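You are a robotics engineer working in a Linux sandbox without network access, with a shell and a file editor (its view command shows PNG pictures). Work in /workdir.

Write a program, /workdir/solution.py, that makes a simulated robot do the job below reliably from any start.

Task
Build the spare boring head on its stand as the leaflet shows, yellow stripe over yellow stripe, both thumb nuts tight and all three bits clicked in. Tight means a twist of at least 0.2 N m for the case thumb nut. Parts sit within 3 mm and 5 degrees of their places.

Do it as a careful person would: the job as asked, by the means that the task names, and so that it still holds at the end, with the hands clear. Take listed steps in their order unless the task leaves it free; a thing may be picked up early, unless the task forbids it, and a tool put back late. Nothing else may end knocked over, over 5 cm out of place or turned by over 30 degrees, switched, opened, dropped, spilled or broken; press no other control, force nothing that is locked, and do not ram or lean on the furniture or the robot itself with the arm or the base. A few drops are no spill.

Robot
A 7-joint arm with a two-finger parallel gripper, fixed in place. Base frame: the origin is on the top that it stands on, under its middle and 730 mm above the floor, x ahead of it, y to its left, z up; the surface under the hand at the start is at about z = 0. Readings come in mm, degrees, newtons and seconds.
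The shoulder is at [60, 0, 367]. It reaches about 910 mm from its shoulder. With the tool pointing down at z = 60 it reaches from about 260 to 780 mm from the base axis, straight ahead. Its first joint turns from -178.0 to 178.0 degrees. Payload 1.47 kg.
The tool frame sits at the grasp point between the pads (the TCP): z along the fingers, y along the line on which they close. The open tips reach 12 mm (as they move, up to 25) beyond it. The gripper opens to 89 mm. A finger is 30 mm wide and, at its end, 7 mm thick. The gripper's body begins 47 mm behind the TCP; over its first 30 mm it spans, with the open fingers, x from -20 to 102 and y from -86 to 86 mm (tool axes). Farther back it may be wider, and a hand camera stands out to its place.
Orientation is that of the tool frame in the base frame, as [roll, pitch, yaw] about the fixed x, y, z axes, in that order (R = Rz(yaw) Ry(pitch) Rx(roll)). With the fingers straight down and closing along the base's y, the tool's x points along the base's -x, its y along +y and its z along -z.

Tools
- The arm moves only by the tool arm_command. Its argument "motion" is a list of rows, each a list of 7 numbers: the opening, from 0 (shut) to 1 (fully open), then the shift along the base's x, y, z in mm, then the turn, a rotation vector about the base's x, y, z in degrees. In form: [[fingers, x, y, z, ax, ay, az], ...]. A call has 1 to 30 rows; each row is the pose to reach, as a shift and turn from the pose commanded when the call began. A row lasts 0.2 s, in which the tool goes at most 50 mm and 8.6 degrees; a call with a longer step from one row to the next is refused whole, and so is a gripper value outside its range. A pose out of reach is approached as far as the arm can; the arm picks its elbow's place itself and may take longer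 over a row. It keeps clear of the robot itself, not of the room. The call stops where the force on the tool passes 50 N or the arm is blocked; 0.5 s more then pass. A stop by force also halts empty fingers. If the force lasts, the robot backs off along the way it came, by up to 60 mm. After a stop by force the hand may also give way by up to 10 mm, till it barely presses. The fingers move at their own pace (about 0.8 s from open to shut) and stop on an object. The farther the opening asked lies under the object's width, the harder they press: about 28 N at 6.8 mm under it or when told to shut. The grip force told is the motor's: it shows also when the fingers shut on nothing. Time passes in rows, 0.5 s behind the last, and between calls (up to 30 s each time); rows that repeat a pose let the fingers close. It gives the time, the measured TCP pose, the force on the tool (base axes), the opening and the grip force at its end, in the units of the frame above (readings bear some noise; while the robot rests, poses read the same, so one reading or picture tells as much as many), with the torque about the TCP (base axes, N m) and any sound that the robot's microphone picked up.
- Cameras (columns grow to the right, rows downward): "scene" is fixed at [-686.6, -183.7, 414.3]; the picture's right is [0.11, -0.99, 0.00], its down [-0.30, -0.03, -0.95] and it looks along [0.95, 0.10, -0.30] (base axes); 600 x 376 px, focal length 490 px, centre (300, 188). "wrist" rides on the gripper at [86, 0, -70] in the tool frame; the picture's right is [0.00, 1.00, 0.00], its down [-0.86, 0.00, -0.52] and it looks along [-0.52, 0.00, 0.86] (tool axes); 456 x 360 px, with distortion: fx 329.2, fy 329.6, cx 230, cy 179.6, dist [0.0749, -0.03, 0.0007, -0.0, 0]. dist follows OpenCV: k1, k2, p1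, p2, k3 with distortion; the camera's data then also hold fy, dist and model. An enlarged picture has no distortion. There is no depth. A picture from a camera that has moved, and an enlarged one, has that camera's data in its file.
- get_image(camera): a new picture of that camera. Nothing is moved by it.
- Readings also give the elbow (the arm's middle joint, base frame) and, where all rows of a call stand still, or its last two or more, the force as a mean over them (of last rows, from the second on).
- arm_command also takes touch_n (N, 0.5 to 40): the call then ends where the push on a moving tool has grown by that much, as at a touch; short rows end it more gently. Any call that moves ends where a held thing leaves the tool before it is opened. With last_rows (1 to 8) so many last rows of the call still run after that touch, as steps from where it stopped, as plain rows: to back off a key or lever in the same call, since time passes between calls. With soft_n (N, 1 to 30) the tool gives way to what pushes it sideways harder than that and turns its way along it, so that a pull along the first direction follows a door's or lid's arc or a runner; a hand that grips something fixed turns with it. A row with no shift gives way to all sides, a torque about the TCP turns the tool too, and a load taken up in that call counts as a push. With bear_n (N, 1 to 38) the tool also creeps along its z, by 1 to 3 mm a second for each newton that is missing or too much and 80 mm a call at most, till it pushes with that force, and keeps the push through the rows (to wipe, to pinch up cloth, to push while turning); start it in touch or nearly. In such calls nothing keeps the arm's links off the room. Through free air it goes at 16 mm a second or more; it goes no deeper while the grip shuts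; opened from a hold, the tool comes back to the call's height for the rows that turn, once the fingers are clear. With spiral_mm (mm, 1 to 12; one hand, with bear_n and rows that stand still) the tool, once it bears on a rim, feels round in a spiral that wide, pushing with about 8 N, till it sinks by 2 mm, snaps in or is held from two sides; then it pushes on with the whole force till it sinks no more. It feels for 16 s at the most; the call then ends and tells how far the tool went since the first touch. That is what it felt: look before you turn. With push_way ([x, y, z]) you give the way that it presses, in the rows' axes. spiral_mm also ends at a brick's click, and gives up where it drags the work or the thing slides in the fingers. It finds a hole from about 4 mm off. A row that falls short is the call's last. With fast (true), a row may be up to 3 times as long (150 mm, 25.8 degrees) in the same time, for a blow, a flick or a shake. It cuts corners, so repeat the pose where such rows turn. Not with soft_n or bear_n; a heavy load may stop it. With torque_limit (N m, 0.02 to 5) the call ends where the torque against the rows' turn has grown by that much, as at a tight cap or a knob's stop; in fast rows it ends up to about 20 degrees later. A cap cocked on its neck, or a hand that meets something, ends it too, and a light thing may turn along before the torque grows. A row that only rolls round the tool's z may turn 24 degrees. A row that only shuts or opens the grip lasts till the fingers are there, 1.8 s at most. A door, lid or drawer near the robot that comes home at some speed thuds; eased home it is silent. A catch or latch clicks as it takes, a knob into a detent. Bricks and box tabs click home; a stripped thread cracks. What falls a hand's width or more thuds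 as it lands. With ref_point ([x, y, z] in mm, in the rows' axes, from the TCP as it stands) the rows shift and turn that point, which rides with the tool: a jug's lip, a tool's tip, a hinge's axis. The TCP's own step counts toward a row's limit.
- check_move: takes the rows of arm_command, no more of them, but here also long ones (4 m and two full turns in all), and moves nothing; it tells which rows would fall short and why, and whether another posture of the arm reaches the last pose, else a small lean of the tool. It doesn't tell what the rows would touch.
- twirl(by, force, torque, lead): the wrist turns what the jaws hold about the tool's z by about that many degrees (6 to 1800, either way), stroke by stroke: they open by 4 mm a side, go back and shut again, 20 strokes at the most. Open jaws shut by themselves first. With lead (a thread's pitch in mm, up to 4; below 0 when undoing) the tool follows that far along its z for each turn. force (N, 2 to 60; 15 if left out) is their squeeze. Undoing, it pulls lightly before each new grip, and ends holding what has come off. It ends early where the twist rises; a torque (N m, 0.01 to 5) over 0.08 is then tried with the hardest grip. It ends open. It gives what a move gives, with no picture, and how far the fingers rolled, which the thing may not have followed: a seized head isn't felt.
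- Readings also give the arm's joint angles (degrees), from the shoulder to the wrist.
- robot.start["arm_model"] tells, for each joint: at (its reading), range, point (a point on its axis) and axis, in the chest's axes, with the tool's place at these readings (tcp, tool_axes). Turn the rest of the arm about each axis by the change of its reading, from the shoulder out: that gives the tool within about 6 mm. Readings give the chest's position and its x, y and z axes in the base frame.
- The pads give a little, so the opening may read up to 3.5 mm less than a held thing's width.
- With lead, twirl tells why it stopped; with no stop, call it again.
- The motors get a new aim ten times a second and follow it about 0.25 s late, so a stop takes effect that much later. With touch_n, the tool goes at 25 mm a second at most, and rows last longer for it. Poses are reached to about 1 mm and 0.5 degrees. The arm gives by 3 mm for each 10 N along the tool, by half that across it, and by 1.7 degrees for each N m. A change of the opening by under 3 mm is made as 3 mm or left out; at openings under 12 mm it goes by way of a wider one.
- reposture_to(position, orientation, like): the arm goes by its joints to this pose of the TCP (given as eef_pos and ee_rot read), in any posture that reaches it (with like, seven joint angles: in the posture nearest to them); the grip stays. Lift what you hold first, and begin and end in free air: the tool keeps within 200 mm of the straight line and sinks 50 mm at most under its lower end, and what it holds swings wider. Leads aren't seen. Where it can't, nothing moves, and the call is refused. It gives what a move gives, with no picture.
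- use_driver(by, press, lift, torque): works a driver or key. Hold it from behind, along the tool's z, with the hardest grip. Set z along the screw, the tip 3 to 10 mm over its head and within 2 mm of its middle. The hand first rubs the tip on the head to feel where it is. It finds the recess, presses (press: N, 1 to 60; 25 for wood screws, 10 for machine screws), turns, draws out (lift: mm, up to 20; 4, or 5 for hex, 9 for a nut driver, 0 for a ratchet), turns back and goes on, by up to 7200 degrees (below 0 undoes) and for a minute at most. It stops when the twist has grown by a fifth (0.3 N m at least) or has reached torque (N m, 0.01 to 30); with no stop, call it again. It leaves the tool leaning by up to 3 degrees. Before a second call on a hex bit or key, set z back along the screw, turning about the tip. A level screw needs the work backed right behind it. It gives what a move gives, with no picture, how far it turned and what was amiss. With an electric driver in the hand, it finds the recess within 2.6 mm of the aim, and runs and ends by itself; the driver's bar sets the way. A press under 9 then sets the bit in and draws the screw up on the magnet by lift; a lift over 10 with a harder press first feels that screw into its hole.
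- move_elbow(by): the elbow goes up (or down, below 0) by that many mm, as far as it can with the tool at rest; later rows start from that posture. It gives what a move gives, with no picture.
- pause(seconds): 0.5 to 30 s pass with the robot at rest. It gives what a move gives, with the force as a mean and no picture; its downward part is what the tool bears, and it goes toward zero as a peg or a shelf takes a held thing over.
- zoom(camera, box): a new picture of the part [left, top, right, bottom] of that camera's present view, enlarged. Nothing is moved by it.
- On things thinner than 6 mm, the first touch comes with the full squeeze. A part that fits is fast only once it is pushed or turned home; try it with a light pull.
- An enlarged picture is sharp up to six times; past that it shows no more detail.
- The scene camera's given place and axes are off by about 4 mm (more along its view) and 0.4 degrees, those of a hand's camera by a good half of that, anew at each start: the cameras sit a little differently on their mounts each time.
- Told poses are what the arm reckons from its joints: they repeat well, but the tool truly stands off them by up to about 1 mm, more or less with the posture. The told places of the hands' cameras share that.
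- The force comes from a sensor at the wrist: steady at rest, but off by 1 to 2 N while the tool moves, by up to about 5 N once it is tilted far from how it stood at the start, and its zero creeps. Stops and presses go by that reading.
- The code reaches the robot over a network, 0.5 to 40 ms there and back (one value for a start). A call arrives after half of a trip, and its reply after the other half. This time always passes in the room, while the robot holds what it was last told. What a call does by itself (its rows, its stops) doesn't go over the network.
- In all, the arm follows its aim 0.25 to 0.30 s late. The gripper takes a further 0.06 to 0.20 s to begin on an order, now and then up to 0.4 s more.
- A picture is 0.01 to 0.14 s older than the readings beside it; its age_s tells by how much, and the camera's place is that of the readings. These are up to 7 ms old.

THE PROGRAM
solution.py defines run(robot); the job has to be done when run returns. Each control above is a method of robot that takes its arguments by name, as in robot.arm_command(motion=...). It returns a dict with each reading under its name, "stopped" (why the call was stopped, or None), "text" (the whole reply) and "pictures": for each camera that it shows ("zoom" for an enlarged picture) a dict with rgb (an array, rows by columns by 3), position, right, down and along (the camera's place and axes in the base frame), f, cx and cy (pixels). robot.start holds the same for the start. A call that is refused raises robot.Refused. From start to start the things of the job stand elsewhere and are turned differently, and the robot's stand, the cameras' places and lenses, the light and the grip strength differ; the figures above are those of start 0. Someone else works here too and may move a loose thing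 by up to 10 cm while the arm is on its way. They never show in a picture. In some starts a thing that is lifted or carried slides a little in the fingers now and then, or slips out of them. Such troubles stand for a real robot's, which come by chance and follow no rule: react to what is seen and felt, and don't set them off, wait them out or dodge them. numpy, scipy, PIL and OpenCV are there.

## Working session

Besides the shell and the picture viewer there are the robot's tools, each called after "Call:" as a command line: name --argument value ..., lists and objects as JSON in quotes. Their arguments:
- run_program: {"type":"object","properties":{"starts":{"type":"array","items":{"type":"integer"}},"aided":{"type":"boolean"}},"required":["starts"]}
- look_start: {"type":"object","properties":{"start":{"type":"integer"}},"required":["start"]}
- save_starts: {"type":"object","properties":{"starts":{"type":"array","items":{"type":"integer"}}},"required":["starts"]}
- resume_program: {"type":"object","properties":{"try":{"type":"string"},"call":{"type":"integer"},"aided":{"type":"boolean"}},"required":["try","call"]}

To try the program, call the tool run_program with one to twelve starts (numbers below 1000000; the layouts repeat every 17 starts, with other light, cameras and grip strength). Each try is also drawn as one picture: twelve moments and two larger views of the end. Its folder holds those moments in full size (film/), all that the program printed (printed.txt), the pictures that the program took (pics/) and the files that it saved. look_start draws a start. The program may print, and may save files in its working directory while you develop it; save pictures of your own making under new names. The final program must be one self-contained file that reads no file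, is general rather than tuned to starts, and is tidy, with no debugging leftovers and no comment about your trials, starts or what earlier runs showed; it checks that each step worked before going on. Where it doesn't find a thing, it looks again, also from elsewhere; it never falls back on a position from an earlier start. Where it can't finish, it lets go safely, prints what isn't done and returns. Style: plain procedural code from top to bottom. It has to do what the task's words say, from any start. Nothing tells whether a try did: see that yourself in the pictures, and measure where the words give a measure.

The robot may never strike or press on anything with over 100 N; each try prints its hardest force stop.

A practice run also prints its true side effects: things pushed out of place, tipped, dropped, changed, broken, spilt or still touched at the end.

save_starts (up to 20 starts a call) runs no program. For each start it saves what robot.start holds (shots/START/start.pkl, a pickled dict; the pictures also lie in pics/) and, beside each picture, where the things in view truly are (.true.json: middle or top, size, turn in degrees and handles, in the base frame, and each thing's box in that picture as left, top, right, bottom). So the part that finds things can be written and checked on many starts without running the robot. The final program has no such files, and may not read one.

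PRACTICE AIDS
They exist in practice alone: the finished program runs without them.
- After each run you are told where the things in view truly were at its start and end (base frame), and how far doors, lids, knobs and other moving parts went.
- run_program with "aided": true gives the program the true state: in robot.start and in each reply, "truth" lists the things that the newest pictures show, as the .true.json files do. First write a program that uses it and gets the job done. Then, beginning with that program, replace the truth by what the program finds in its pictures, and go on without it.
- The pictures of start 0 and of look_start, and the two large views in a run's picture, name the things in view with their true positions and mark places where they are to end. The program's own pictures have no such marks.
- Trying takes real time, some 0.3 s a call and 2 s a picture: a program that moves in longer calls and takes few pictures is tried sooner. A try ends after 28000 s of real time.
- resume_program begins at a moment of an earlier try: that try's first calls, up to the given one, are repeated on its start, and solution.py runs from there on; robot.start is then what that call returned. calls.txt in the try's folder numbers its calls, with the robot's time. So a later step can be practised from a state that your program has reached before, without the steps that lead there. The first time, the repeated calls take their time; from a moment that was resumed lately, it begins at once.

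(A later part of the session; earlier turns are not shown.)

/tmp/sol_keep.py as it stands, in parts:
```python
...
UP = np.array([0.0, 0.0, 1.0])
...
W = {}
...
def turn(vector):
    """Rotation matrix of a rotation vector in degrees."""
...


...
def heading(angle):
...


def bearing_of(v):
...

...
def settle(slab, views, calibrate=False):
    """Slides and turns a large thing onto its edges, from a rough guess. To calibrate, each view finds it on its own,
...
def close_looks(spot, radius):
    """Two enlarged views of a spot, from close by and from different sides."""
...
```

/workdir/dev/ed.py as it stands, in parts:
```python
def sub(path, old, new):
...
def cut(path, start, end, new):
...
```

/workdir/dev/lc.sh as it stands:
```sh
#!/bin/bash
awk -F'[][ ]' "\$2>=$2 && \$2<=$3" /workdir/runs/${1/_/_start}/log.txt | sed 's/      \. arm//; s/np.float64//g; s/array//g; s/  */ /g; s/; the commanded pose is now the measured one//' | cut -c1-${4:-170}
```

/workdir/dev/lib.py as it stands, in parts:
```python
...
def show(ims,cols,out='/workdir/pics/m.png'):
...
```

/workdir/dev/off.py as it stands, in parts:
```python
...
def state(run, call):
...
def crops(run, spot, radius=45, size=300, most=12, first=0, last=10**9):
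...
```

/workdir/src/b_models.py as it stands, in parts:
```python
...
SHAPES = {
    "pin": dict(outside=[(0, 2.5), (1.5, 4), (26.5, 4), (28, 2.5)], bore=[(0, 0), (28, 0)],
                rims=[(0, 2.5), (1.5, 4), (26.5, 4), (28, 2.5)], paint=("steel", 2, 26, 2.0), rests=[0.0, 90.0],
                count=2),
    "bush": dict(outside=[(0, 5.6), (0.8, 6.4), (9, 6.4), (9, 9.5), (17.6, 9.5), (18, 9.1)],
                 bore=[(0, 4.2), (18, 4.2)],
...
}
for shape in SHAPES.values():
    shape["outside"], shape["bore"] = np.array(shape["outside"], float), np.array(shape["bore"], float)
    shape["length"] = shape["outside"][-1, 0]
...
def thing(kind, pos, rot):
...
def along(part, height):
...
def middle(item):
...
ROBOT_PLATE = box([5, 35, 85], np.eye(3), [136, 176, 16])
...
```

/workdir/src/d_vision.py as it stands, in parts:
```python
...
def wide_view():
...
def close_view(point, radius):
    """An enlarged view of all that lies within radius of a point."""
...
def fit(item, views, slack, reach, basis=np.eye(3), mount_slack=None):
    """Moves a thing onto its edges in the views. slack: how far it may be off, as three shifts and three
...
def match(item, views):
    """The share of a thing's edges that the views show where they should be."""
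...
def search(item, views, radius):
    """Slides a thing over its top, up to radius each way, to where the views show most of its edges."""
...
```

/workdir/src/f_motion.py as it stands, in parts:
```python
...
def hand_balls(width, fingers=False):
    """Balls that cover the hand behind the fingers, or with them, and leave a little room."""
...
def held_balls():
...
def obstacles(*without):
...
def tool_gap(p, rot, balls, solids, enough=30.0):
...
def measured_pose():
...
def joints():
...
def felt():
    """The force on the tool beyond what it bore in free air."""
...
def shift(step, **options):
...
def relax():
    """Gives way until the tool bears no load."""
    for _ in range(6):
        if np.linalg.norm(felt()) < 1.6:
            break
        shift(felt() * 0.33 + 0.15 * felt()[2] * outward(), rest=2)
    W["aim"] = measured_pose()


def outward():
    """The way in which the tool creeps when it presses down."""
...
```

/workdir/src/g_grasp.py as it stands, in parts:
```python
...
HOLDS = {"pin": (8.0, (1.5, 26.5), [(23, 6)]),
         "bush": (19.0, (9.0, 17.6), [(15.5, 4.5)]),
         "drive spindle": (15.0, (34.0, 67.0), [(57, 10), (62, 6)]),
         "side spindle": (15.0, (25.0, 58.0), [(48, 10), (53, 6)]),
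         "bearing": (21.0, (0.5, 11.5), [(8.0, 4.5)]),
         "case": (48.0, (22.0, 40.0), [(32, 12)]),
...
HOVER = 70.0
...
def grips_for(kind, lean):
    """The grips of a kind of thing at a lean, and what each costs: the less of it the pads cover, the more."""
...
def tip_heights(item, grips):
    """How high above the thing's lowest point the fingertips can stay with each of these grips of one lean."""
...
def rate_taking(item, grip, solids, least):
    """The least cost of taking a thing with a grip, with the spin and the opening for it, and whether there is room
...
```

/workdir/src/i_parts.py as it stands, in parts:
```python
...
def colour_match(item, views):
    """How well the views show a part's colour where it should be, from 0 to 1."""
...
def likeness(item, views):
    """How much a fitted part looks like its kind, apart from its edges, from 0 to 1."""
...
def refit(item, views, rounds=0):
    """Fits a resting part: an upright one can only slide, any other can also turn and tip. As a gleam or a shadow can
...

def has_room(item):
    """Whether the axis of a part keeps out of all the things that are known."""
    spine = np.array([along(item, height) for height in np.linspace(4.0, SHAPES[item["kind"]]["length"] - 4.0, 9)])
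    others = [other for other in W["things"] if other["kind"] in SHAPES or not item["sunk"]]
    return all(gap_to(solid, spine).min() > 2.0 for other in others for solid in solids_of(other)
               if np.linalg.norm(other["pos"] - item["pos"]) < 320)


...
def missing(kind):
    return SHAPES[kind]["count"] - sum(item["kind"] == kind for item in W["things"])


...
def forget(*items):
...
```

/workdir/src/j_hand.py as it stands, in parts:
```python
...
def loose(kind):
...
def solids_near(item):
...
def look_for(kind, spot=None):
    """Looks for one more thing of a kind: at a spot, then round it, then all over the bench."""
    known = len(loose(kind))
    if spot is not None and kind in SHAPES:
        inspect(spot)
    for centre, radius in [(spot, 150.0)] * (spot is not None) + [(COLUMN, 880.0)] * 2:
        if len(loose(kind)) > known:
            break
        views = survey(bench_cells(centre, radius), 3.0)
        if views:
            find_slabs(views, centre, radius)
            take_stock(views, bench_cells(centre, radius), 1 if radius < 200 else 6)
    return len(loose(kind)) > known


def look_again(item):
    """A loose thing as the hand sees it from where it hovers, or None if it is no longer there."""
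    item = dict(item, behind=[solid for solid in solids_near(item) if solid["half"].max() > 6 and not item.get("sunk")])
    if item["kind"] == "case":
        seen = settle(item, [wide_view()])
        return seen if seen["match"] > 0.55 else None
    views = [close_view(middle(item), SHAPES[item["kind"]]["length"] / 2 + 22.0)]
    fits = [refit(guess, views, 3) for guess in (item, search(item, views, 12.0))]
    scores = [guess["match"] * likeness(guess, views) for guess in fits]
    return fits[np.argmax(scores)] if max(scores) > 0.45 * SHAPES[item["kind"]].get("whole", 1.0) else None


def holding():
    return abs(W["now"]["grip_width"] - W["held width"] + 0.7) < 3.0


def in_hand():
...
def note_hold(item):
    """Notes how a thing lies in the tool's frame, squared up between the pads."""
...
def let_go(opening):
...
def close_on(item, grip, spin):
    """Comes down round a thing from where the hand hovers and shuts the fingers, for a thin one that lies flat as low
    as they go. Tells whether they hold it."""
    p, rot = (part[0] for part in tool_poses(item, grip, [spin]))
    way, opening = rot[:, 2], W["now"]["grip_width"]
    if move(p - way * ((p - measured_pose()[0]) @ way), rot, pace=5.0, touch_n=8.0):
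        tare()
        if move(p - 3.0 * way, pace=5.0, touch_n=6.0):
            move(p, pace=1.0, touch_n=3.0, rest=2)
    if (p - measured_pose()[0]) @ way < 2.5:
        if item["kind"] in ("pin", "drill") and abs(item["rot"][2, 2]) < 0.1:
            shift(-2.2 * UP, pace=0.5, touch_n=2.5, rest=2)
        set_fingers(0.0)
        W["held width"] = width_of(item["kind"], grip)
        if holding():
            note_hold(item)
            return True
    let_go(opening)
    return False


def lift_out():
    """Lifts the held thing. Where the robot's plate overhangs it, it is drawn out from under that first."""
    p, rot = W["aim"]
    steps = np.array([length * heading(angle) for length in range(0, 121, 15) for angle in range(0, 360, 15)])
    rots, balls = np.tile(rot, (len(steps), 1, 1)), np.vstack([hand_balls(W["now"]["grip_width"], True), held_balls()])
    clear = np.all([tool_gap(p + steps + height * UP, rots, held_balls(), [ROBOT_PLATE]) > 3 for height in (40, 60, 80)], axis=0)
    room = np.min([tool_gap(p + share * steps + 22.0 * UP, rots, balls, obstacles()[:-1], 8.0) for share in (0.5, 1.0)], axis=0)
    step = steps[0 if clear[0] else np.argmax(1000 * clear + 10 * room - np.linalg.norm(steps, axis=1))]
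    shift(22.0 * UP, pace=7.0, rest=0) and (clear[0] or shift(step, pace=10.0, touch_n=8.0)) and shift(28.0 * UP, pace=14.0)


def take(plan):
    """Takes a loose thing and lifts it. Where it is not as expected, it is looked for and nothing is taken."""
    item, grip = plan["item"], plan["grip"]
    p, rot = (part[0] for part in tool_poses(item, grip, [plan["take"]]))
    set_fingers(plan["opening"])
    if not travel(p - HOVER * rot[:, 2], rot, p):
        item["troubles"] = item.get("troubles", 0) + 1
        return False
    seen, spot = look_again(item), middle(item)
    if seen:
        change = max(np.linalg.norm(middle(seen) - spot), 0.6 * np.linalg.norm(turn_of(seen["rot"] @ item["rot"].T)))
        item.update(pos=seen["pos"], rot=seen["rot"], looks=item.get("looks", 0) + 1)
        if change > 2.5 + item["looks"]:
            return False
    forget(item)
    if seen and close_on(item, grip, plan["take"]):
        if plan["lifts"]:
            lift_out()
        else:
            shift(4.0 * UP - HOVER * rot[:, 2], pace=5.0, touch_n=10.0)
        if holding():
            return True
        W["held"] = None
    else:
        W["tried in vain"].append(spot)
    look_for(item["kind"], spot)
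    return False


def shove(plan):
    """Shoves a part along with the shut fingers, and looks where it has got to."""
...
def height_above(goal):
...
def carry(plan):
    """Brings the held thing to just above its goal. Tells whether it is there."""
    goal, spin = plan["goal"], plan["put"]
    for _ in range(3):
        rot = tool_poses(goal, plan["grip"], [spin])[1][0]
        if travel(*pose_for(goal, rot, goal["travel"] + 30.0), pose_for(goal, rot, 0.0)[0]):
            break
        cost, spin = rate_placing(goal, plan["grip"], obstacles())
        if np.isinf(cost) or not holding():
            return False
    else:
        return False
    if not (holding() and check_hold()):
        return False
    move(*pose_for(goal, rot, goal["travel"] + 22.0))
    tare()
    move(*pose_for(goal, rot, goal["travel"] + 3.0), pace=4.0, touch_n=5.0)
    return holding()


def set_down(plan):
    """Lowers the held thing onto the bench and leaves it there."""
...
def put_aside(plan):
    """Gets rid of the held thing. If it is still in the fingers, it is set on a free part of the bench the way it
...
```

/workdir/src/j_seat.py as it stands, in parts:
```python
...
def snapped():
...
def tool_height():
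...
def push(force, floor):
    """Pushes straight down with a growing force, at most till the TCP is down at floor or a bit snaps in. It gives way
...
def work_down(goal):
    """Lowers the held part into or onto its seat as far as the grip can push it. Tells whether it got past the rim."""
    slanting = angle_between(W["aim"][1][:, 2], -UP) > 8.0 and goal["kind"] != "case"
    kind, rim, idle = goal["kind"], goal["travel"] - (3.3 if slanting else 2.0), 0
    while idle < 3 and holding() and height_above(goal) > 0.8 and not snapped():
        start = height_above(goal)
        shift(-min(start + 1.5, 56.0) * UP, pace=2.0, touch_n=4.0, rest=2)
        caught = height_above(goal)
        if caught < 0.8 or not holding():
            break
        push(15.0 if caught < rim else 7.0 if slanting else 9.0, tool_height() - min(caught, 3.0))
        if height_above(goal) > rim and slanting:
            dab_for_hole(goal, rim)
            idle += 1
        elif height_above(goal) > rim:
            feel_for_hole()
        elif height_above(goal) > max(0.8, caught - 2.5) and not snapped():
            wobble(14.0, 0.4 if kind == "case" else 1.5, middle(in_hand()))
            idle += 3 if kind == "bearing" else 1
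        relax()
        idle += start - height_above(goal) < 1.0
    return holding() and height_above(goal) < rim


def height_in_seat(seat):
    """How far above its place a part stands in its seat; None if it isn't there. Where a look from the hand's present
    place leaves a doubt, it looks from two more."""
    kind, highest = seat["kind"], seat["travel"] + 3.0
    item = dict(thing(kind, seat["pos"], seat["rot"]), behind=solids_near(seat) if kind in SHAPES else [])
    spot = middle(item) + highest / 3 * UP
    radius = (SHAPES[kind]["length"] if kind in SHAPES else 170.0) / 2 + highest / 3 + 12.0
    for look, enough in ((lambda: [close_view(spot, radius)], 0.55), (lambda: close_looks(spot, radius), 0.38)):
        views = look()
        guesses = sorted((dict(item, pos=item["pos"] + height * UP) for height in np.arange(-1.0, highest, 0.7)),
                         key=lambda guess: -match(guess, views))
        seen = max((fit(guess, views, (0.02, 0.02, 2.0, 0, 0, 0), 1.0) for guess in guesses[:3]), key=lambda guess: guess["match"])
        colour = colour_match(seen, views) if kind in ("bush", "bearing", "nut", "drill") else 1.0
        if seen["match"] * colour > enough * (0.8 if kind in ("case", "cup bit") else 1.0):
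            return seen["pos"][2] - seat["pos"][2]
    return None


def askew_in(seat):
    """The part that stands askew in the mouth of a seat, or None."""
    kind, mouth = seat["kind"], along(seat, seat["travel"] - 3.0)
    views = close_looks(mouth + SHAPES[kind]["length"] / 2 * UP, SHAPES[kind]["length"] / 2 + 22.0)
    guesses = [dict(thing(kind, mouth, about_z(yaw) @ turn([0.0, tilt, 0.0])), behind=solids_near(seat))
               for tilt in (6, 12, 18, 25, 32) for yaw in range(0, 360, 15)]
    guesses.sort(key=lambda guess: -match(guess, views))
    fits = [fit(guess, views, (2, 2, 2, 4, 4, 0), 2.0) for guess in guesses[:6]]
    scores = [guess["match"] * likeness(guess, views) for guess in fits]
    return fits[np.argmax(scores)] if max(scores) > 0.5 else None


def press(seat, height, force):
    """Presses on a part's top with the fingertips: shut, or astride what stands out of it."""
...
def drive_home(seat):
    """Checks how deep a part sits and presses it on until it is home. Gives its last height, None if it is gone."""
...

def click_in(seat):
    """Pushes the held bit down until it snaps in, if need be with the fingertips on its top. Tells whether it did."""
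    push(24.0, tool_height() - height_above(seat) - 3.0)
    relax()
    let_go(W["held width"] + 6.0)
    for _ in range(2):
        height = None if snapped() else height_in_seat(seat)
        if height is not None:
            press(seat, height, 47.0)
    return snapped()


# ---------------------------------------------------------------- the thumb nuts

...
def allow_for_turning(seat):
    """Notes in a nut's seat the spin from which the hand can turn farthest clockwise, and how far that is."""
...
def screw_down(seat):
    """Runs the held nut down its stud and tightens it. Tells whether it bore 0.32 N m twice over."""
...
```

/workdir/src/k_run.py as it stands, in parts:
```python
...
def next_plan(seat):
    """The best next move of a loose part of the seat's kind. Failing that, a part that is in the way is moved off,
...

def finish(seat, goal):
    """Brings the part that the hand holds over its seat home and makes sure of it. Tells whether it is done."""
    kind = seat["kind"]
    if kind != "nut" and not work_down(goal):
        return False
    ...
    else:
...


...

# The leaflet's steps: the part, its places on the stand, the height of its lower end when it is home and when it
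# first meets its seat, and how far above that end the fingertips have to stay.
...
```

```bash
cd /workdir; dev/lc.sh 047_220 199 275 150
```

```text
[199 199s] inspect True
[199 199s] BENCH [-1.5 -0.7 3.8 0. -0. -0.1] stand [258.2 299.8 0. ] 89.8 0.73 None 16 [('dri', (0.59)), ('dri', (0.57))]
[199 199s] STATE 0 pin real 276
[199 199s] plan ('pin', ([328.2, 355.5, 14.2]), 0, ([ 0., 23., 4., 6.]), True, (4.6))
[200 199s] [329.5, 331.3, 150.4] F [ 0.1 -0.3 0. ] Mz -0.01 w 18.1
[201 201s] . rep [324.3, 354.3, 111.9] F [-0.1 -0.5 -0.2] Mz -0.01 w 18.1 q [ 52 18 2 135 -1 27 39] dq 2
[202 202s] look (0.86, ([-1.2, -0. , 0. ]), 'true-est [-0.1 0.5 -0.2] tilt 0 vs 0.0')
[203 202s] {'touch_n': 8.0} [323.2, 354.6, 112.0] F [ 0.3 -0.3 0.1] Mz -0.01 w 18.1
[204 204s] {'touch_n': 6.0} [323.3, 354.0, 45.2] F [-0.3 0.2 -0.2] Mz 0.0 w 18.1
[205 207s] {'touch_n': 3.0} [323.3, 354.4, 42.6] F [-0.3 0.1 -0.3] Mz 0.0 w 18.1
[206 208s] [323.3, 354.4, 42.6] F [-0.3 -0.1 -0.3] Mz -0.01 w 8.0
[207 210s] [323.0, 354.2, 64.5] F [-0.2 0.3 -0.4] Mz 0.0 w 8.0
[208 211s] [322.8, 354.3, 92.5] F [-0.3 0.1 -0.3] Mz -0.01 w 8.0
[208 212s] take True
[209 212s] . rep [272.2, 347.0, 198.9] F [-0.3 0.3 -0.3] Mz -0.01 w 8.0 q [ 54 0 5 140 0 40 -61] dq 5
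[210 215s] . rep [271.9, 346.4, 128.1] F [-0.5 0. -0.4] Mz -0.01 w 8.0 q [ 53 11 5 142 -2 27 -59] dq 5
[211 216s] hold True 0.72 1 fit-nom [ 0. -0.1 0.3] 0.2 NOM true-est [-0. 0.2 0.3] tilt 1 vs 0.2 NOW true-est [-0. 0.2 0.3] tilt 1 vs 0.2
[212 216s] [272.0, 345.8, 120.3] F [-0.3 0. -0.5] Mz 0.0 w 8.0
[213 217s] {'touch_n': 5.0} [272.2, 346.5, 102.1] F [-0.1 0.3 0.3] Mz 0.0 w 8.0
[213 219s] carry True
[214 219s] {'touch_n': 4.0} [272.1, 346.5, 96.8] F [0.3 0.3 0.1] Mz -0.01 w 8.0 touch
[215 220s] [272.1, 346.4, 96.8] F [-0.4 -0.1 4.4] Mz 0.0 w 8.0
[216 221s] [272.1, 346.3, 96.8] F [-0.3 0.7 5.9] Mz 0.0 w 8.0
[217 222s] [272.3, 346.5, 96.0] F [-0.5 -0.5 6.7] Mz 0.0 w 8.0
[218 224s] [272.2, 346.4, 95.6] F [-0.3 0.3 7.2] Mz 0.0 w 8.0
[219 225s] [272.2, 346.4, 95.5] F [-0.6 0. 8.2] Mz 0.0 w 8.0
[220 226s] {'bear_n': 14.0} [272.0, 347.0, 91.4] F [-1.2 -0.5 11.8] Mz -0.01 w 8.0
[220 232s] wobbled to 49.0
[221 232s] [272.0, 347.0, 91.4] F [-0.6 1.2 5.4] Mz -0.01 w 8.0
[222 234s] [272.0, 347.0, 91.4] F [0.4 2.6 2.6] Mz -0.01 w 8.0
[223 235s] [272.0, 347.1, 91.4] F [0.3 1.1 0.8] Mz -0.01 w 8.0
[224 236s] [272.1, 347.2, 91.4] F [-0.7 -2.2 1.4] Mz 0.0 w 8.0
[225 237s] [272.1, 347.3, 91.4] F [-0.5 -2.2 -1.6] Mz -0.01 w 8.0
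[226 238s] [272.0, 347.2, 91.4] F [ 0. -0.1 -2.9] Mz -0.01 w 8.0
[227 239s] {'touch_n': 4.0} [272.0, 347.2, 91.4] F [-0.4 -0.7 0.2] Mz 0.0 w 8.0 touch
[228 240s] [272.0, 347.1, 91.4] F [-0.9 -0.3 4.2] Mz 0.0 w 8.0
[229 242s] [271.9, 347.0, 91.4] F [ 0.1 -1.3 8.1] Mz 0.0 w 8.0
[230 243s] [271.9, 347.0, 91.3] F [-1. -2.4 14.5] Mz 0.0 w 8.0
[231 244s] {'bear_n': 14.0} [271.7, 347.5, 88.6] F [-1.8 -0.6 12.4] Mz -0.01 w 8.0
[231 250s] wobbled to 46.2
[232 250s] [271.7, 347.6, 88.6] F [-0.4 1.7 3.6] Mz -0.01 w 8.0
[233 252s] [271.6, 347.5, 88.6] F [0.2 2.6 2.8] Mz -0.01 w 8.0
[234 253s] [271.6, 347.5, 88.6] F [2.3 1.6 1. ] Mz -0.01 w 8.0
[235 254s] [271.7, 347.6, 88.6] F [-0.5 -1.5 1.9] Mz -0.02 w 8.0
[236 255s] [271.7, 347.7, 88.6] F [-0.5 -2. -1.5] Mz -0.01 w 8.0
[237 256s] [271.7, 347.6, 88.6] F [-0.4 -0.5 0.2] Mz -0.01 w 8.0
[238 257s] {'touch_n': 4.0} [271.7, 347.6, 88.6] F [-0.2 0. 0.4] Mz 0.0 w 8.0 touch
[239 258s] [271.6, 347.5, 88.6] F [-0.7 -0.1 4.6] Mz 0.0 w 8.0
[240 260s] [271.6, 347.5, 88.6] F [-1.4 -0.5 8.6] Mz -0.01 w 8.0
[241 261s] [271.6, 347.5, 88.6] F [-1.1 -2.7 13.5] Mz 0.01 w 8.0
[242 262s] {'bear_n': 14.0} [271.2, 347.6, 85.6] F [-2.1 -1.9 14.6] Mz 0.0 w 8.0
[242 268s] wobbled to 43.2
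[243 268s] [271.2, 347.6, 85.6] F [-0.4 1.6 3.4] Mz -0.01 w 8.0
[244 269s] [271.1, 347.7, 85.6] F [ 2.1 2. -0.8] Mz -0.02 w 8.0
[245 271s] [271.2, 347.8, 85.6] F [-0.5 -0.1 3.3] Mz -0.02 w 8.0
[246 272s] [271.2, 347.8, 85.6] F [-0.1 0.6 0.6] Mz -0.02 w 8.0
[246 273s] work_down True
[247 273s] [271.2, 347.7, 85.5] F [-0.2 0.5 0.4] Mz -0.01 w 13.7
[248 274s] [270.8, 347.3, 130.9] F [0. 0.2 0.4] Mz -0.01 w 14.1
[250 275s] [270.9, 347.4, 130.8] F [0.1 0. 0.4] Mz 0.0 w 88.7
[251 277s] . rep [279.6, 382.2, 189.3] F [-0.1 0. 0.4] Mz 0.0 w 88.7 q [ 59 7 1 134 0 40 -14] dq 1
[253 279s] . rep [335.2, 349.5, 176.5] F [-0.3 0.3 0.5] Mz 0.0 w 88.7 q [ 46 15 1 123 13 52 38] dq 1
[254 281s] height None 0.33 SEAT true-est [-0.4 1.3 4. ] tilt 5 vs 0.0
[255 281s] [335.1, 349.6, 176.7] F [-0.6 0.4 0.5] Mz -0.01 w 88.7
[256 282s] . rep [299.2, 365.8, 193.1] F [0. 0.3 0.1] Mz -0.01 w 88.7 q [ 51 6 5 134 -1 40 27] dq 5
[258 283s] . rep [278.5, 316.8, 193.9] F [0. 0.5 0.5] Mz -0.01 w 88.7 q [ 50 -3 5 145 0 38 130] dq 5
[259 286s] plan ('pin', ([269.7, 350.7, 63. ]), 5, ([ 0., 23., 11., 6.]), True, (6.1))
[260 286s] [278.5, 317.0, 193.8] F [-0.1 0.5 0.4] Mz -0.01 w 18.4
[261 289s] . rep [270.1, 348.0, 161.4] F [0. 0.1 0.1] Mz 0.0 w 18.4 q [ 54 7 6 139 -8 37 -46] dq 5
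[262 293s] look (0.73, ([-10.6, 13.6, -0.6]), 'true-est [ 10.9 -13.4 -0.3] tilt 5 vs 1.7')
[262 293s] take False
[262 293s] plan ('pin', ([296.9, 330.8, 23.8]), 0, ([-15. , 14. , -10. , -6.2]), True, (16.5))
[263 293s] [270.2, 348.3, 161.3] F [0. 0.3 0.3] Mz -0.01 w 18.4
[264 324s] . rep [270.0, 347.8, 212.1] F [-0.5 0.4 0.2] Mz -0.01 w 18.4 q [ 53 0 7 137 -6 46 -48] dq 0
[265 325s] . rep [328.5, 348.4, 119.3] F [-0.1 0. 0.2] Mz -0.02 w 18.4 q [ 51 24 -1 121 7 49 15] dq 0
[266 327s] look (0.77, ([-0.2, 0. , 0. ]), 'true-est [0.3 0.2 0.2] tilt 0 vs 0.0')
[267 327s] {'touch_n': 8.0} [328.3, 348.5, 119.2] F [-0.2 0.2 0.3] Mz -0.01 w 18.4
[268 328s] {'touch_n': 6.0} [312.4, 340.3, 54.5] F [ 0.3 0.1 -0.3] Mz -0.01 w 18.4
[269 331s] {'touch_n': 3.0} [312.2, 339.2, 51.2] F [ 0. 0.2 -0. ] Mz 0.0 w 18.4
[270 333s] [312.1, 339.2, 51.2] F [-0.2 0.3 -0. ] Mz 0.01 w 8.0
[271 334s] [311.8, 339.3, 73.4] F [ 0. -0.2 -0.2] Mz -0.02 w 8.0
[272 335s] [312.0, 339.2, 101.4] F [-0.1 -0.1 -0.3] Mz -0.01 w 8.0
[272 337s] take True
[273 337s] . rep [288.0, 347.1, 128.2] F [-0.2 -0.5 -0.3] Mz -0.04 w 8.0 q [ 52 16 -1 133 20 41 43] dq 1
[274 338s] hold True 0.69 1 fit-nom [ 0. -0. -0.1] 0.1 NOM true-est [0.5 0.4 0.1] tilt 2 vs 0.2 NOW true-est [0.5 0.4 0.1] tilt 2 vs 0.2
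[275 338s] [288.1, 347.3, 120.0] F [-0.3 -0.1 -0.2] Mz -0.02 w 8.0
```

```bash
cd /workdir; sed -n '/^def fit(/,/^def /p' src/d_vision.py; sed -n '/^def match(/,/^def /p' src/d_vision.py;  sed -n '/^def edge_hits(/,/^def /p' src/d_vision.py; sed -n '/^def close_looks(/,/^def /p' src/*.py; sed -n '/^def close_view(/,/^def /p' src/*.py
```

```text
def fit(item, views, slack, reach, basis=np.eye(3), mount_slack=None):
    """Moves a thing onto its edges in the views. slack: how far it may be off, as three shifts and three
    turns about the basis axes; reach: how far to look at first, in mm. With mount_slack the camera's
    mount is fitted too."""
    item = dict(item)
    slack = np.r_[slack, np.zeros(6) if mount_slack is None else mount_slack]
    gone = np.r_[np.zeros(6), W["mount error"]]
    free = slack > 0
    for share in (1.0, 1.0, 0.6, 0.35, 0.2, 0.1, 0.05):
        centre = middle(item)
        rows, misses, weights, scales = [], [], [], []
        for view in views:
            size = pixel_size(view, centre)
            points, tangents = visible_edges(item, view, max(0.7, 2 * size))
            if len(points) < 6:
                continue
            span = max(1.5, 0.3 / size, share * reach / size)
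            offset, strength, normals = find_edges(view, points, tangents, span)
            place, axes = camera_of(view)
            local = (points - place) @ axes.T
            pull = np.c_[normals, -(normals * local[:, :2]).sum(1) / local[:, 2]] * view["f"] / local[:, 2:]
            world = pull @ axes
            rows.append(np.hstack([world @ basis, np.radians(np.cross(points - centre, world)) @ basis,
                                   -pull, np.radians(np.cross(local, pull))]))
            misses.append(offset)
            weights.append(strength / (1.0 + (0.15 / size) ** 2))
            scales.append(np.full(len(points), span / 2.5))
        if not rows:
            break
        rows, misses, weights, scales = (np.concatenate(part) for part in (rows, misses, weights, scales))
        step = np.zeros(12)
        for _ in range(5):
            weight = 0.25 * weights / (1 + ((misses - rows @ step) / scales) ** 2) ** 1.5
            a, stiffness = rows[:, free], 1 / slack[free] ** 2
            step[free] = np.linalg.solve(a.T @ (a * weight[:, None]) + np.diag(stiffness),
                                         a.T @ (weight * misses) - stiffness * gone[free])
        spin = turn(basis @ step[3:6])
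        item["pos"], item["rot"] = centre + basis @ step[:3] + spin @ (item["pos"] - centre), spin @ item["rot"]
        gone += step
        W["mount error"] = gone[6:].copy()
    item["match"] = match(item, views)
    return item


def edge_hits(item, view):
def match(item, views):
    """The share of a thing's edges that the views show where they should be."""
    hits = [hit for view in views for hit in edge_hits(item, view)[2].tolist()]
    return sum(hits) / max(len(hits), 25)


def edge_maps(view):
def edge_hits(item, view):
    """The points of a thing's edges in a view, their normals in the picture, and how well it shows each."""
    size = pixel_size(view, middle(item))
    points, tangents = visible_edges(item, view, max(0.7, 2 * size))
    if not len(points):
        return points, np.zeros((0, 2)), np.zeros(0)
    span = max(1.3, 0.45 / size)
    offset, strength, normals = find_edges(view, points, tangents, span)
    return points, normals, strength * np.exp(-(offset / span) ** 2)


def match(item, views):
def close_looks(spot, radius):
    """Two enlarged views of a spot, from close by and from different sides."""
    rot = np.array([pointing_down(yaw, tilt) for tilt in (0, 22, -15) for yaw in range(0, 360, 15)] * 2)
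    distance, rays = np.repeat([230.0, 330.0], len(rot) // 2), rot @ LENS_AXES[2]
    eyes = spot - distance[:, None] * rays
    p = eyes - rot @ LENS_PLACE
    q, good = postures(p, rot, obstacles())
    good[good] = body_gap(q[good], obstacles(), W["full width"]) > 20
    others = [solid for solid in obstacles()[:-1] if 4 < gap_to(solid, spot) < 250]
    around = spot + level_grid(10.0, 10.0)
    costs = np.array([6 * hidden_by(others, around, eye).mean() if fine else np.inf for eye, fine in zip(eyes, good)])
    costs += distance / 70 + np.abs(q[:, 4]) / 60
    views = []
    set_fingers(W["full width"])
    for _ in range(5):
        best = np.argmin(costs + np.abs(q - joints()).max(axis=1) / 150)
        if len(views) == 2 or np.isinf(costs[best]):
            break
        if travel(p[best], rot[best]):
            views.append(close_view(spot, radius))
            costs += np.maximum(45 - angle_between(rays, rays[best]), 0) / 7
        costs[best] = np.inf
    return views


# ---------------------------------------------------------------- finding the parts

COLOURS = {"bronze": lambda bright, red, yellow: (red > 0.29) & (red < 0.52) & (yellow > 0.4),
           "brass": lambda bright, red, yellow: (red > 0.08) & (red < 0.3) & (yellow > 0.55),
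           "orange": lambda bright, red, yellow: (red > 0.46) & (yellow > 0.2),
           "red": lambda bright, red, yellow: (red > 0.17) & (yellow < 0.2),
           "black": lambda bright, red, yellow: (bright < -0.65) & (np.abs(red) < 0.2),
           "cream": lambda bright, red, yellow: (bright > -0.55) & (np.abs(red) < 0.15) & (yellow < 0.25),
           "steel": lambda bright, red, yellow: (np.abs(red) < 0.12) & (np.abs(yellow) < 0.2)}


def colour_match(item, views):
def close_view(point, radius):
    """An enlarged view of all that lies within radius of a point."""
    p, rot = measured_pose()
    local = LENS_AXES @ (rot.T @ (point - p) - LENS_PLACE)
    centre = local[:2] / max(local[2], 1.0) * 335.0 + [230.0, 180.0]
    half = np.clip(335.0 * radius / max(local[2], 1.0), 30.0, 170.0) * np.array([456.0 / 360.0, 1.0])
    centre = np.clip(centre, half, [456.0, 360.0] - half)
    tile = W["robot"].zoom(camera="wrist", box=np.r_[centre - half, centre + half].round().tolist())["pictures"]["zoom"]
    return make_view(tile["rgb"], tile, tile["f"], [tile["cx"], tile["cy"]], W["now"]["grip_width"])


def coarser(view, point):
```

```bash
cd /workdir; cat > dev/e49.py <<'EOF'
exec(open('/workdir/dev/ed.py').read())
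F='src/f_motion.py'; G='src/g_grasp.py'; H='src/j_hand.py'; S='src/j_seat.py'; K='src/k_run.py'
sub(F,'shift(felt() * 0.33 + 0.15 * felt()[2] * outward(), rest=2)','shift(felt() * [0.17, 0.17, 0.33] + 0.15 * felt()[2] * outward(), rest=2)')

# look_for only while something is missing; look_again keeps out of other things
sub(H,'''    known = len(loose(kind))
    if spot is not None and kind in SHAPES:''','''    known = len(loose(kind))
    if kind in SHAPES and missing(kind) < 1:
        return False
    if spot is not None and kind in SHAPES:''')
sub(H,'''    item = dict(item, behind=[solid for solid in solids_near(item) if solid["half"].max() > 6 and not item.get("sunk")])
    if item["kind"] == "case":
        seen = settle(item, [wide_view()])
        return seen if seen["match"] > 0.55 else None
    views = [close_view(middle(item), SHAPES[item["kind"]]["length"] / 2 + 22.0)]
    fits = [refit(guess, views, 3) for guess in (item, search(item, views, 12.0))]
    scores = [guess["match"] * likeness(guess, views) for guess in fits]
''','''    known = dict(item, behind=[solid for solid in solids_near(item) if solid["half"].max() > 6 and not item.get("sunk")])
    if item["kind"] == "case":
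        seen = settle(known, [wide_view()])
        return seen if seen["match"] > 0.55 else None
    views = [close_view(middle(item), SHAPES[item["kind"]]["length"] / 2 + 22.0)]
    fits = [refit(guess, views, 3) for guess in (known, search(known, views, 3.0 if item.get("sunk") else 12.0))]
    scores = [guess["match"] * likeness(guess, views) * (np.linalg.norm(middle(guess) - middle(item)) < 5 or has_room(guess, item))
              for guess in fits]
''')
sub('src/i_parts.py','''def has_room(item):
    """Whether the axis of a part keeps out of all the things that are known."""''','''def has_room(item, but=None):
    """Whether the axis of a part keeps out of all the things that are known, but one."""''')
sub('src/i_parts.py','''others = [other for other in W["things"] if other["kind"] in SHAPES or not item["sunk"]]''','''others = [other for other in W["things"] if other is not but and (other["kind"] in SHAPES or not item.get("sunk"))]''')

sub(H,'''def holding():
    return abs(W["now"]["grip_width"] - W["held width"] + 0.7) < 3.0
''','''def holding():
    """Whether the fingers stand at the width of what they took. The case may also be caught across its edges."""
    return -3.7 < W["now"]["grip_width"] - W["held width"] < (7.0 if W["held width"] == HOLDS["case"][0] else 2.3)
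''')
sub(H,'''        if holding():
            note_hold(item)
            return True
    let_go(opening)
''','''        if holding():
            note_hold(item)
            return True
    else:
        W["balked"].append(joints())
    let_go(opening)
''')
cut(H,'def lift_out():','def take(plan):','''def lift_out(straight_up):
    """Lifts the held thing, straight up or back along the fingers. Where the robot's plate overhangs it, it is drawn
    out from under that first. Tells whether it came free."""
    p, rot = W["aim"]
    if not straight_up:
        return shift(4.0 * UP - HOVER * rot[:, 2], pace=4.0, touch_n=14.0) or tool_height() > p[2] + 10.0
    steps = np.array([length * heading(angle) for length in range(0, 121, 15) for angle in range(0, 360, 15)])
    rots, balls = np.tile(rot, (len(steps), 1, 1)), np.vstack([hand_balls(W["now"]["grip_width"], True), held_balls()])
    clear = np.all([tool_gap(p + steps + height * UP, rots, held_balls(), [ROBOT_PLATE]) > 3 for height in (40, 60, 80)], axis=0)
    room = np.min([tool_gap(p + share * steps + 22.0 * UP, rots, balls, obstacles()[:-1], 8.0) for share in (0.5, 1.0)], axis=0)
    step = steps[0 if clear[0] else np.argmax(1000 * clear + 10 * room - np.linalg.norm(steps, axis=1))]
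    if not shift(22.0 * UP, pace=3.5, rest=0, touch_n=22.0) and tool_height() < p[2] + 10.0:
        return False
    if clear[0] or shift(step, pace=10.0, touch_n=8.0):
        shift(28.0 * UP, pace=14.0)
    return True


''')
sub(H,'''        if plan["lifts"]:
            lift_out()
        else:
            shift(4.0 * UP - HOVER * rot[:, 2], pace=5.0, touch_n=10.0)
        if holding():
            return True
        W["held"] = None
    else:
        W["tried in vain"].append(spot)
    look_for''','''        if not lift_out(plan["lifts"]):
            relax()
            let_go(plan["opening"])
        elif holding():
            return True
        W["held"] = None
    W["tried in vain"].append(spot)
    look_for''')
sub(H,'''    goal, spin = plan["goal"], plan["put"]
    for _ in range(3):''','''    goal, spin = plan["goal"], plan["put"]
    if goal["kind"] == "case" and W["now"]["grip_width"] > W["held width"] + 0.7:
        return False
    for _ in range(3):''')

sub(S,'''        push(15.0 if caught < rim else 7.0 if slanting else 9.0, tool_height() - min(caught, 3.0))
''','''        firm = 22.0 if kind == "pin" and not slanting else 15.0
        push(firm if caught < rim else 7.0 if slanting else 9.0, tool_height() - min(caught, 3.0))
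''')
sub(S,'''elif height_above(goal) > max(0.8, caught - 2.5) and not snapped():''','''elif height_above(goal) > max(0.8, caught - 2.5) and not snapped() and kind != "pin":''')
cut(S,'def height_in_seat(seat):','def askew_in(seat):','''def poses_in(seat, tilts):
    """The ways in which a part could stand in a seat: at each height, and unless it is home, tilted about the mouth."""
    mouth, behind = along(seat, seat["travel"]), solids_near(seat) if seat["kind"] in SHAPES else []
    tips = [turn(tilt * heading(yaw)) for tilt in tilts for yaw in range(0, 360, 45)]
    return [dict(thing(seat["kind"], mouth + (height - seat["travel"]) * tip[:, 2], tip @ seat["rot"]), behind=behind)
            for height in np.arange(-1.0, seat["travel"] + 3.0, 0.7) for tip in [np.eye(3)] + tips * bool(height > 2.0)]


def height_in_seat(seat):
    """How far above its place a part stands in its seat; None if it isn't there. Where a look from the hand's present
    place leaves a doubt, it looks from two more."""
    kind, rise = seat["kind"], seat["travel"] / 3 + 1.0
    spot, radius = middle(seat) + rise * UP, (SHAPES[kind]["length"] if kind in SHAPES else 170.0) / 2 + rise + 12.0
    for look, tilts, enough in ((lambda: [close_view(spot, radius)], [], 0.55),
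                                (lambda: close_looks(spot, radius), [4.5] * (kind in ("pin", "bush")), 0.38)):
        views = look()
        guesses = sorted(poses_in(seat, tilts), key=lambda guess: -match(guess, views))
        seen = max((fit(guess, views, (0.02, 0.02, 2.0, 0, 0, 0) if guess["rot"][2, 2] > 0.999 else (0.3, 0.3, 2.0, 1, 1, 0), 1.0)
                    for guess in guesses[:3]), key=lambda guess: guess["match"])
        colour = colour_match(seen, views) if kind in ("bush", "bearing", "nut", "drill") else 1.0
        if seen["match"] * colour > enough * (0.8 if kind in ("case", "cup bit") else 1.0):
            return seen["pos"][2] - seat["pos"][2]
    return None


''')
cut(S,'def click_in(seat):','# ---------------------------------------------------------------- the thumb nuts','''def click_in(seat):
    """Presses on a bit's top until it snaps in. Gives its last height, None if it is gone."""
    for force in (47.0, 47.0, None):
        height = 0.0 if snapped() else height_in_seat(seat)
        if snapped() or height is None or not force:
            return height
        press(seat, height, force)


''')
cut(K,'def finish(seat, goal):','# The leaflet\'s steps','''def put_in(seat, goal):
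    """Brings the part that the hand holds over its seat as far home as the grip can, and lets go. A part that doesn't
    get past the rim stays in the hand."""
    if seat["kind"] == "nut":
        seat["tight"] = screw_down(seat)
    elif work_down(goal):
        if seat["kind"] in BITS:
            push(24.0, tool_height() - height_above(seat) - 3.0)
        relax()
        let_go(W["held width"] + 5.5)


def make_sure(seat):
    """Looks at what stands in a seat and presses it home. Tells whether the seat is done. A part that can't be got
    home counts as loose again, except for a nut that has taken the thread."""
    kind = seat["kind"]
    W["things"].append(seat)
    height = height_in_seat(seat) if kind == "nut" else click_in(seat) if kind in BITS else drive_home(seat)
    if kind == "nut" and height is not None and height < 8.0:
        seat["stuck"] = not seat.get("tight") or height > 3.0
        return not seat["stuck"]
    if height is not None and height < (1.0 if kind in BITS else 2.4):
        return True
    forget(seat)
    part = thing(kind, along(seat, height), seat["rot"]) if height is not None else kind in SHAPES and missing(kind) and askew_in(seat)
    if part:
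        W["things"].append(dict(part, sure=True, sunk=True, troubles=-9))
    else:
        look_for(kind, along(seat, seat["travel"]))
    return False


def fill(seat):
    """Fetches a part for a seat and fits it. Tells whether that worked."""
    kind, W["balked"] = seat["kind"], []
    if kind == "nut":
        allow_for_turning(seat)
    for _ in range(20):
        if seat.get("stuck") or not (loose(kind) or look_for(kind)):
            break
        plan = next_plan(seat)
        if not plan:
            if not (W["balked"] or kind in SHAPES and look_for(kind)):
                break
            W["balked"] = []
        elif "way" in plan:
            shove(plan)
        elif take(plan):
            W["heard"] = ""
            if carry(plan):
                put_in(seat, plan["goal"]) if "seat" in plan["goal"] else set_down(plan)
            at_seat = "seat" in plan["goal"] and np.linalg.norm((measured_pose()[0] - seat["pos"])[:2]) < 60
            if W["held"] and (holding() or not at_seat):
                look_for(plan["item"]["kind"], put_aside(plan))
            elif W["held"]:
                let_go(W["held width"] + 5.5)
            if at_seat and make_sure(seat):
                return True
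    return False


''')
sub('src/b_models.py','''for shape in SHAPES.values():
    shape["outside"]''','''BITS = ("drill", "cup bit")
for shape in SHAPES.values():
    shape["outside"]''')
EOF
python3 dev/e49.py; cat dev/ed.py; dev/lg.sh 047_216 200 | head -40
```

```text
def sub(path, old, new):
    path='/workdir/'+path; s=open(path).read(); assert s.count(old)==1, (path, old[:60], s.count(old)); open(path,'w').write(s.replace(old,new))
def cut(path, start, end, new):
    path='/workdir/'+path; s=open(path).read(); i=s.index(start); j=s.index(end,i+1) if end else len(s); open(path,'w').write(s[:i]+new+s[j:])
[85 42s] calibrate True
[86 44s] travel FAILED [-268.4 88. 325. ]
[168 136s] inspect True
[173 149s] inspect True
[178 164s] inspect True
[183 177s] inspect True
[183 177s] BENCH [ 0.2 0.2 -0. -0.1 0.1 0. ] stand [258.3 399.4 0. ] 90.13 0.77 None 16 [('dri', (0.58)), ('dri', (0.57)), ('cup', (0.58)), ('pin', (0.55))]
[183 177s] plan ('nut', ([210.2, 539.7, 8.8]), 0, ([ 0., 12., 0., 6.]), False, (3.0))
[196 225s] hold True 0.76 1 fit-nom [-0. -0.1 -0.1] 0.2 NOM  [ 0.9 0.1 -0. ] tilt 0 vs 0.2 NOW  [ 0.9 0.1 -0. ] tilt 0 vs 0.2
[202 234s] plan ('pin', ([211.9, 509.5, 8.8]), 63, ([-45., 14., -12., 2.]), False, (25.2))
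[214 270s] travel FAILED [527.2 -0. 59.1]
[214 270s] carry False
[214 270s] put_aside [534.6 -1.3 12. ]
[219 277s] inspect True
[219 277s] look_for True
[219 277s] plan ('pin', ([494.1, -23.4, 3.7]), 92, ([95., 14., 0., 2.]), False, (14.4))
[231 320s] hold True 0.74 1 fit-nom [ 0. -0.1 -0.1] 0.8 NOM  [-0. 0.3 -0.3] tilt 89 vs 90.0 NOW  [-0. 0.3 -0.3] tilt 89 vs 90.0
[237 328s] plan ('pin', ([535., 0., 4.]), 90, ([-35. , 14. , -7. , -5.5]), True, (20.3))
[251 365s] hold True 0.77 1 fit-nom [-0.1 0. 0.8] 0.2 NOM  [-0.7 -0.1 0.2] tilt 1 vs 0.3 NOW  [-0.7 -0.1 0.2] tilt 1 vs 0.3
[262 377s] height 0.1 0.67 SEAT  [-0.2 0.6 0. ] tilt 0 vs 0.0
[262 377s] FILLED pin
[262 377s] plan ('pin', ([229.8, 510.4, 3.8]), 90, 'SHOVE', ([110., 0., 0.]), ([194.5, 519.4, 26. ]), ([ 0., -0., -1.]))
[273 429s] inspect True
[273 429s] look_for True
[273 429s] plan None
[273 429s] FAILED pin
[274 461s] END
```

```bash
cd /workdir; cat > dev/e50.py <<'EOF'
exec(open('/workdir/dev/ed.py').read())
H='src/j_hand.py'; S='src/j_seat.py'; K='src/k_run.py'
cut(S,'def click_in(seat):','# ---------------------------------------------------------------- the thumb nuts','''def click_in(seat):
    """Presses on a bit's top until it snaps in. Gives its last height, None if it is gone."""
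    height = 0.0 if snapped() else height_in_seat(seat)
    for _ in range(2):
        if height is not None and not snapped():
            press(seat, height, 47.0)
            height = 0.0 if snapped() else height_in_seat(seat)
    return height


''')
sub('src/i_parts.py','return SHAPES[kind]["count"] - sum(','return (SHAPES[kind]["count"] if kind in SHAPES else 1) - sum(')
sub(H,'if kind in SHAPES and missing(kind) < 1:','if missing(kind) < 1:')
sub(K,'if not (W["balked"] or kind in SHAPES and look_for(kind)):','if not (W["balked"] or look_for(kind)):')
EOF
python3 dev/e50.py; cat dev/lib.py | head -20; cat > dev/t20.py <<'EOF'
exec(open('/workdir/dev/t19.py').read().split("if __name__")[0])
state('047_start216', 262)
pin=loose('pin')[0]; S=W['stand']
print(pin['pos'],pin['rot'][:,2].round(2),(middle(pin)-S['pos'])@S['rot'])
for t in W['things']:
    if np.linalg.norm(middle(t)-middle(pin))<200: print(t['kind'],middle(t),t['rot'][:,2].round(2),bearing_of(t['rot'][:,0]).round())
for lean in (270,-270):
  for g in grips_for('pin',lean)[0]:
    print(g, tip_heights(pin,g[None]), [rate_taking(pin,g,obstacles(pin),l)[0] for l in (1.2,0,-1.5)])
ims=crops('047_start216',middle(pin)+[35,0,0],90,420,4); show(ims)
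EOF
python3 dev/t20.py; dev/lc.sh 047_216 262 274
```

```text
import pickle,sys,time,glob,json
exec(''.join(open(f).read() for f in sorted(glob.glob('/workdir/src/*.py'))))
np.set_printoptions(suppress=True,precision=2,linewidth=170)
def draw(view,items,sc=1.0,col=(0,255,0)):
    im=cv2.resize(view['rgb'],None,fx=sc,fy=sc,interpolation=cv2.INTER_CUBIC).copy()
    for it in items:
        P,_=visible_edges(it,view,max(0.7,3*pixel_size(view,middle(it))/sc))
        for u in (project(view,P)+.5)*sc-.5: im[int(np.clip(round(u[1]),0,im.shape[0]-1)),int(np.clip(round(u[0]),0,im.shape[1]-1))]=col
    return im
def show(ims,cols,out='/workdir/pics/m.png'):
    h=max(i.shape[0] for i in ims); w=max(i.shape[1] for i in ims); M=np.zeros((h*((len(ims)+cols-1)//cols),w*cols,3),np.uint8)
    for k,i in enumerate(ims): M[k//cols*h:k//cols*h+i.shape[0],k%cols*w:k%cols*w+i.shape[1]]=i
    cv2.imwrite(out,M[...,::-1])
def loadpic(f,width=88.8):
    d=json.load(open(f[:-4]+'.json')); return make_view(cv2.imread(f)[...,::-1].copy(),d,d['f'],[d['cx'],d['cy']],width)
def yaw_of(it): return round(float(bearing_of(it['rot'][:,0])),1)
W['mount error']=np.zeros(6)
[243.6  507.76   3.79] [-0.98  0.19 -0.  ] [111.06  28.18   3.79]
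stand [258.27 399.36  56.  ] [0. 0. 1.] 90.0
spindle holder [108.66 554.71  28.  ] [0. 0. 1.] 84.0
nut [409.47 433.71   9.01] [0. 0. 1.] 0.0
bush [280.91 534.29   8.81] [0. 0. 1.] 0.0
side spindle [376.99 486.28  29.33] [0. 0. 1.] 0.0
pin [229.84 510.36   3.79] [-0.98  0.19 -0.  ] -98.0
pin [270.16 449.39  58.  ] [0. 0. 1.] 90.0
[270.  14.   0.   3.] [0.9] [np.float64(inf), np.float64(inf), np.float64(inf)]
[270.   14.    0.    7.5] [-3.6] [np.float64(inf), np.float64(inf), np.float64(inf)]
[270.  14.   4.   3.] [0.93] [np.float64(inf), np.float64(inf), np.float64(inf)]
[270.   14.    4.    7.5] [-3.57] [np.float64(inf), np.float64(inf), np.float64(inf)]
[270.  14.  -4.   3.] [0.88] [np.float64(inf), np.float64(inf), np.float64(inf)]
[270.   14.   -4.    7.5] [-3.62] [np.float64(inf), np.float64(inf), np.float64(inf)]
[270.  14.   8.   3.] [0.95] [np.float64(inf), np.float64(inf), np.float64(inf)]
[270.   14.    8.    7.5] [-3.55] [np.float64(inf), np.float64(inf), np.float64(inf)]
[270.  14.  -8.   3.] [0.85] [np.float64(inf), np.float64(inf), np.float64(6.055631459662714)]
[270.   14.   -8.    7.5] [-3.65] [np.float64(inf), np.float64(inf), np.float64(inf)]
[-270.   14.    0.    3.] [0.9] [np.float64(inf), np.float64(inf), np.float64(inf)]
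[-270.    14.     0.     7.5] [-3.6] [np.float64(inf), np.float64(inf), np.float64(inf)]
[-270.   14.    4.    3.] [0.88] [np.float64(inf), np.float64(inf), np.float64(inf)]
[-270.    14.     4.     7.5] [-3.62] [np.float64(inf), np.float64(inf), np.float64(inf)]
[-270.   14.   -4.    3.] [0.93] [np.float64(inf), np.float64(inf), np.float64(inf)]
[-270.    14.    -4.     7.5] [-3.57] [np.float64(inf), np.float64(inf), np.float64(inf)]
[-270.   14.    8.    3.] [0.85] [np.float64(inf), np.float64(inf), np.float64(inf)]
[-270.    14.     8.     7.5] [-3.65] [np.float64(inf), np.float64(inf), np.float64(inf)]
[-270.   14.   -8.    3.] [0.95] [np.float64(inf), np.float64(inf), np.float64(inf)]
[-270.    14.    -8.     7.5] [-3.55] [np.float64(inf), np.float64(inf), np.float64(inf)]
[262 377s] height 0.1 0.67 SEAT true-est [-0.2 0.6 0. ] tilt 0 vs 0.0
[262 377s] FILLED pin
[262 377s] STATE 1 pin real 464
[262 377s] plan ('pin', ([229.8, 510.4, 3.8]), 90, 'SHOVE', ([110., 0., 0.]), ([194.5, 519.4, 26. ]), ([ 0., -0., -1.]))
[263 377s] [326.0, 416.7, 176.3] F [0.3 0.2 0.3] Mz 0.01 w 0.0
[264 409s] . rep [194.7, 519.2, 185.4] F [0.1 0.1 0.4] Mz 0.0 w 0.0 q [ 74 23 2 112 -1 45 31] dq 2
[265 411s] . rep [195.9, 519.5, 96.3] F [0.1 0.1 0.1] Mz 0.01 w 0.0 q [ 75 33 0 113 -1 34 31] dq 1
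[266 412s] {'touch_n': 3.0} [194.5, 518.9, 25.8] F [ 0. -0.4 0. ] Mz -0.01 w 0.0
[267 417s] {'touch_n': 7.0} [289.1, 519.2, 26.5] F [ 5.3 4. -1.3] Mz 0.14 w 0.0 touch
[268 423s] [284.4, 519.5, 97.2] F [ 0.1 0.3 -0.1] Mz -0.01 w 0.0
[269 425s] [284.4, 519.5, 96.9] F [0.1 0. 0.2] Mz -0.01 w 88.8
[270 426s] . rep [353.6, 526.3, 130.5] F [-0.2 0.2 0.1] Mz -0.01 w 88.8 q [61 39 0 95 0 46 31] dq 0
[272 427s] . rep [307.6, 573.4, 117.3] F [0. 0. 0.] Mz -0.02 w 88.8 q [ 69 55 2 67 -10 70 -31] dq 2
[273 429s] inspect True
[273 429s] look_for True
[273 429s] plan None
[273 429s] FAILED pin
[274 429s] . rep [307.3, 573.3, 280.4] F [ 0.1 -0.1 0.3] Mz -0.02 w 88.8 q [ 65 32 2 80 -1 68 -38] dq 2
[274 461s] ENDTraceback (most recent call last):
  File "/workdir/dev/t20.py", line 10, in <module>
    ims=crops('047_start216',middle(pin)+[35,0,0],90,420,4); show(ims)
                                                             ~~~~^^^^^
TypeError: show() missing 1 required positional argument: 'cols'
```

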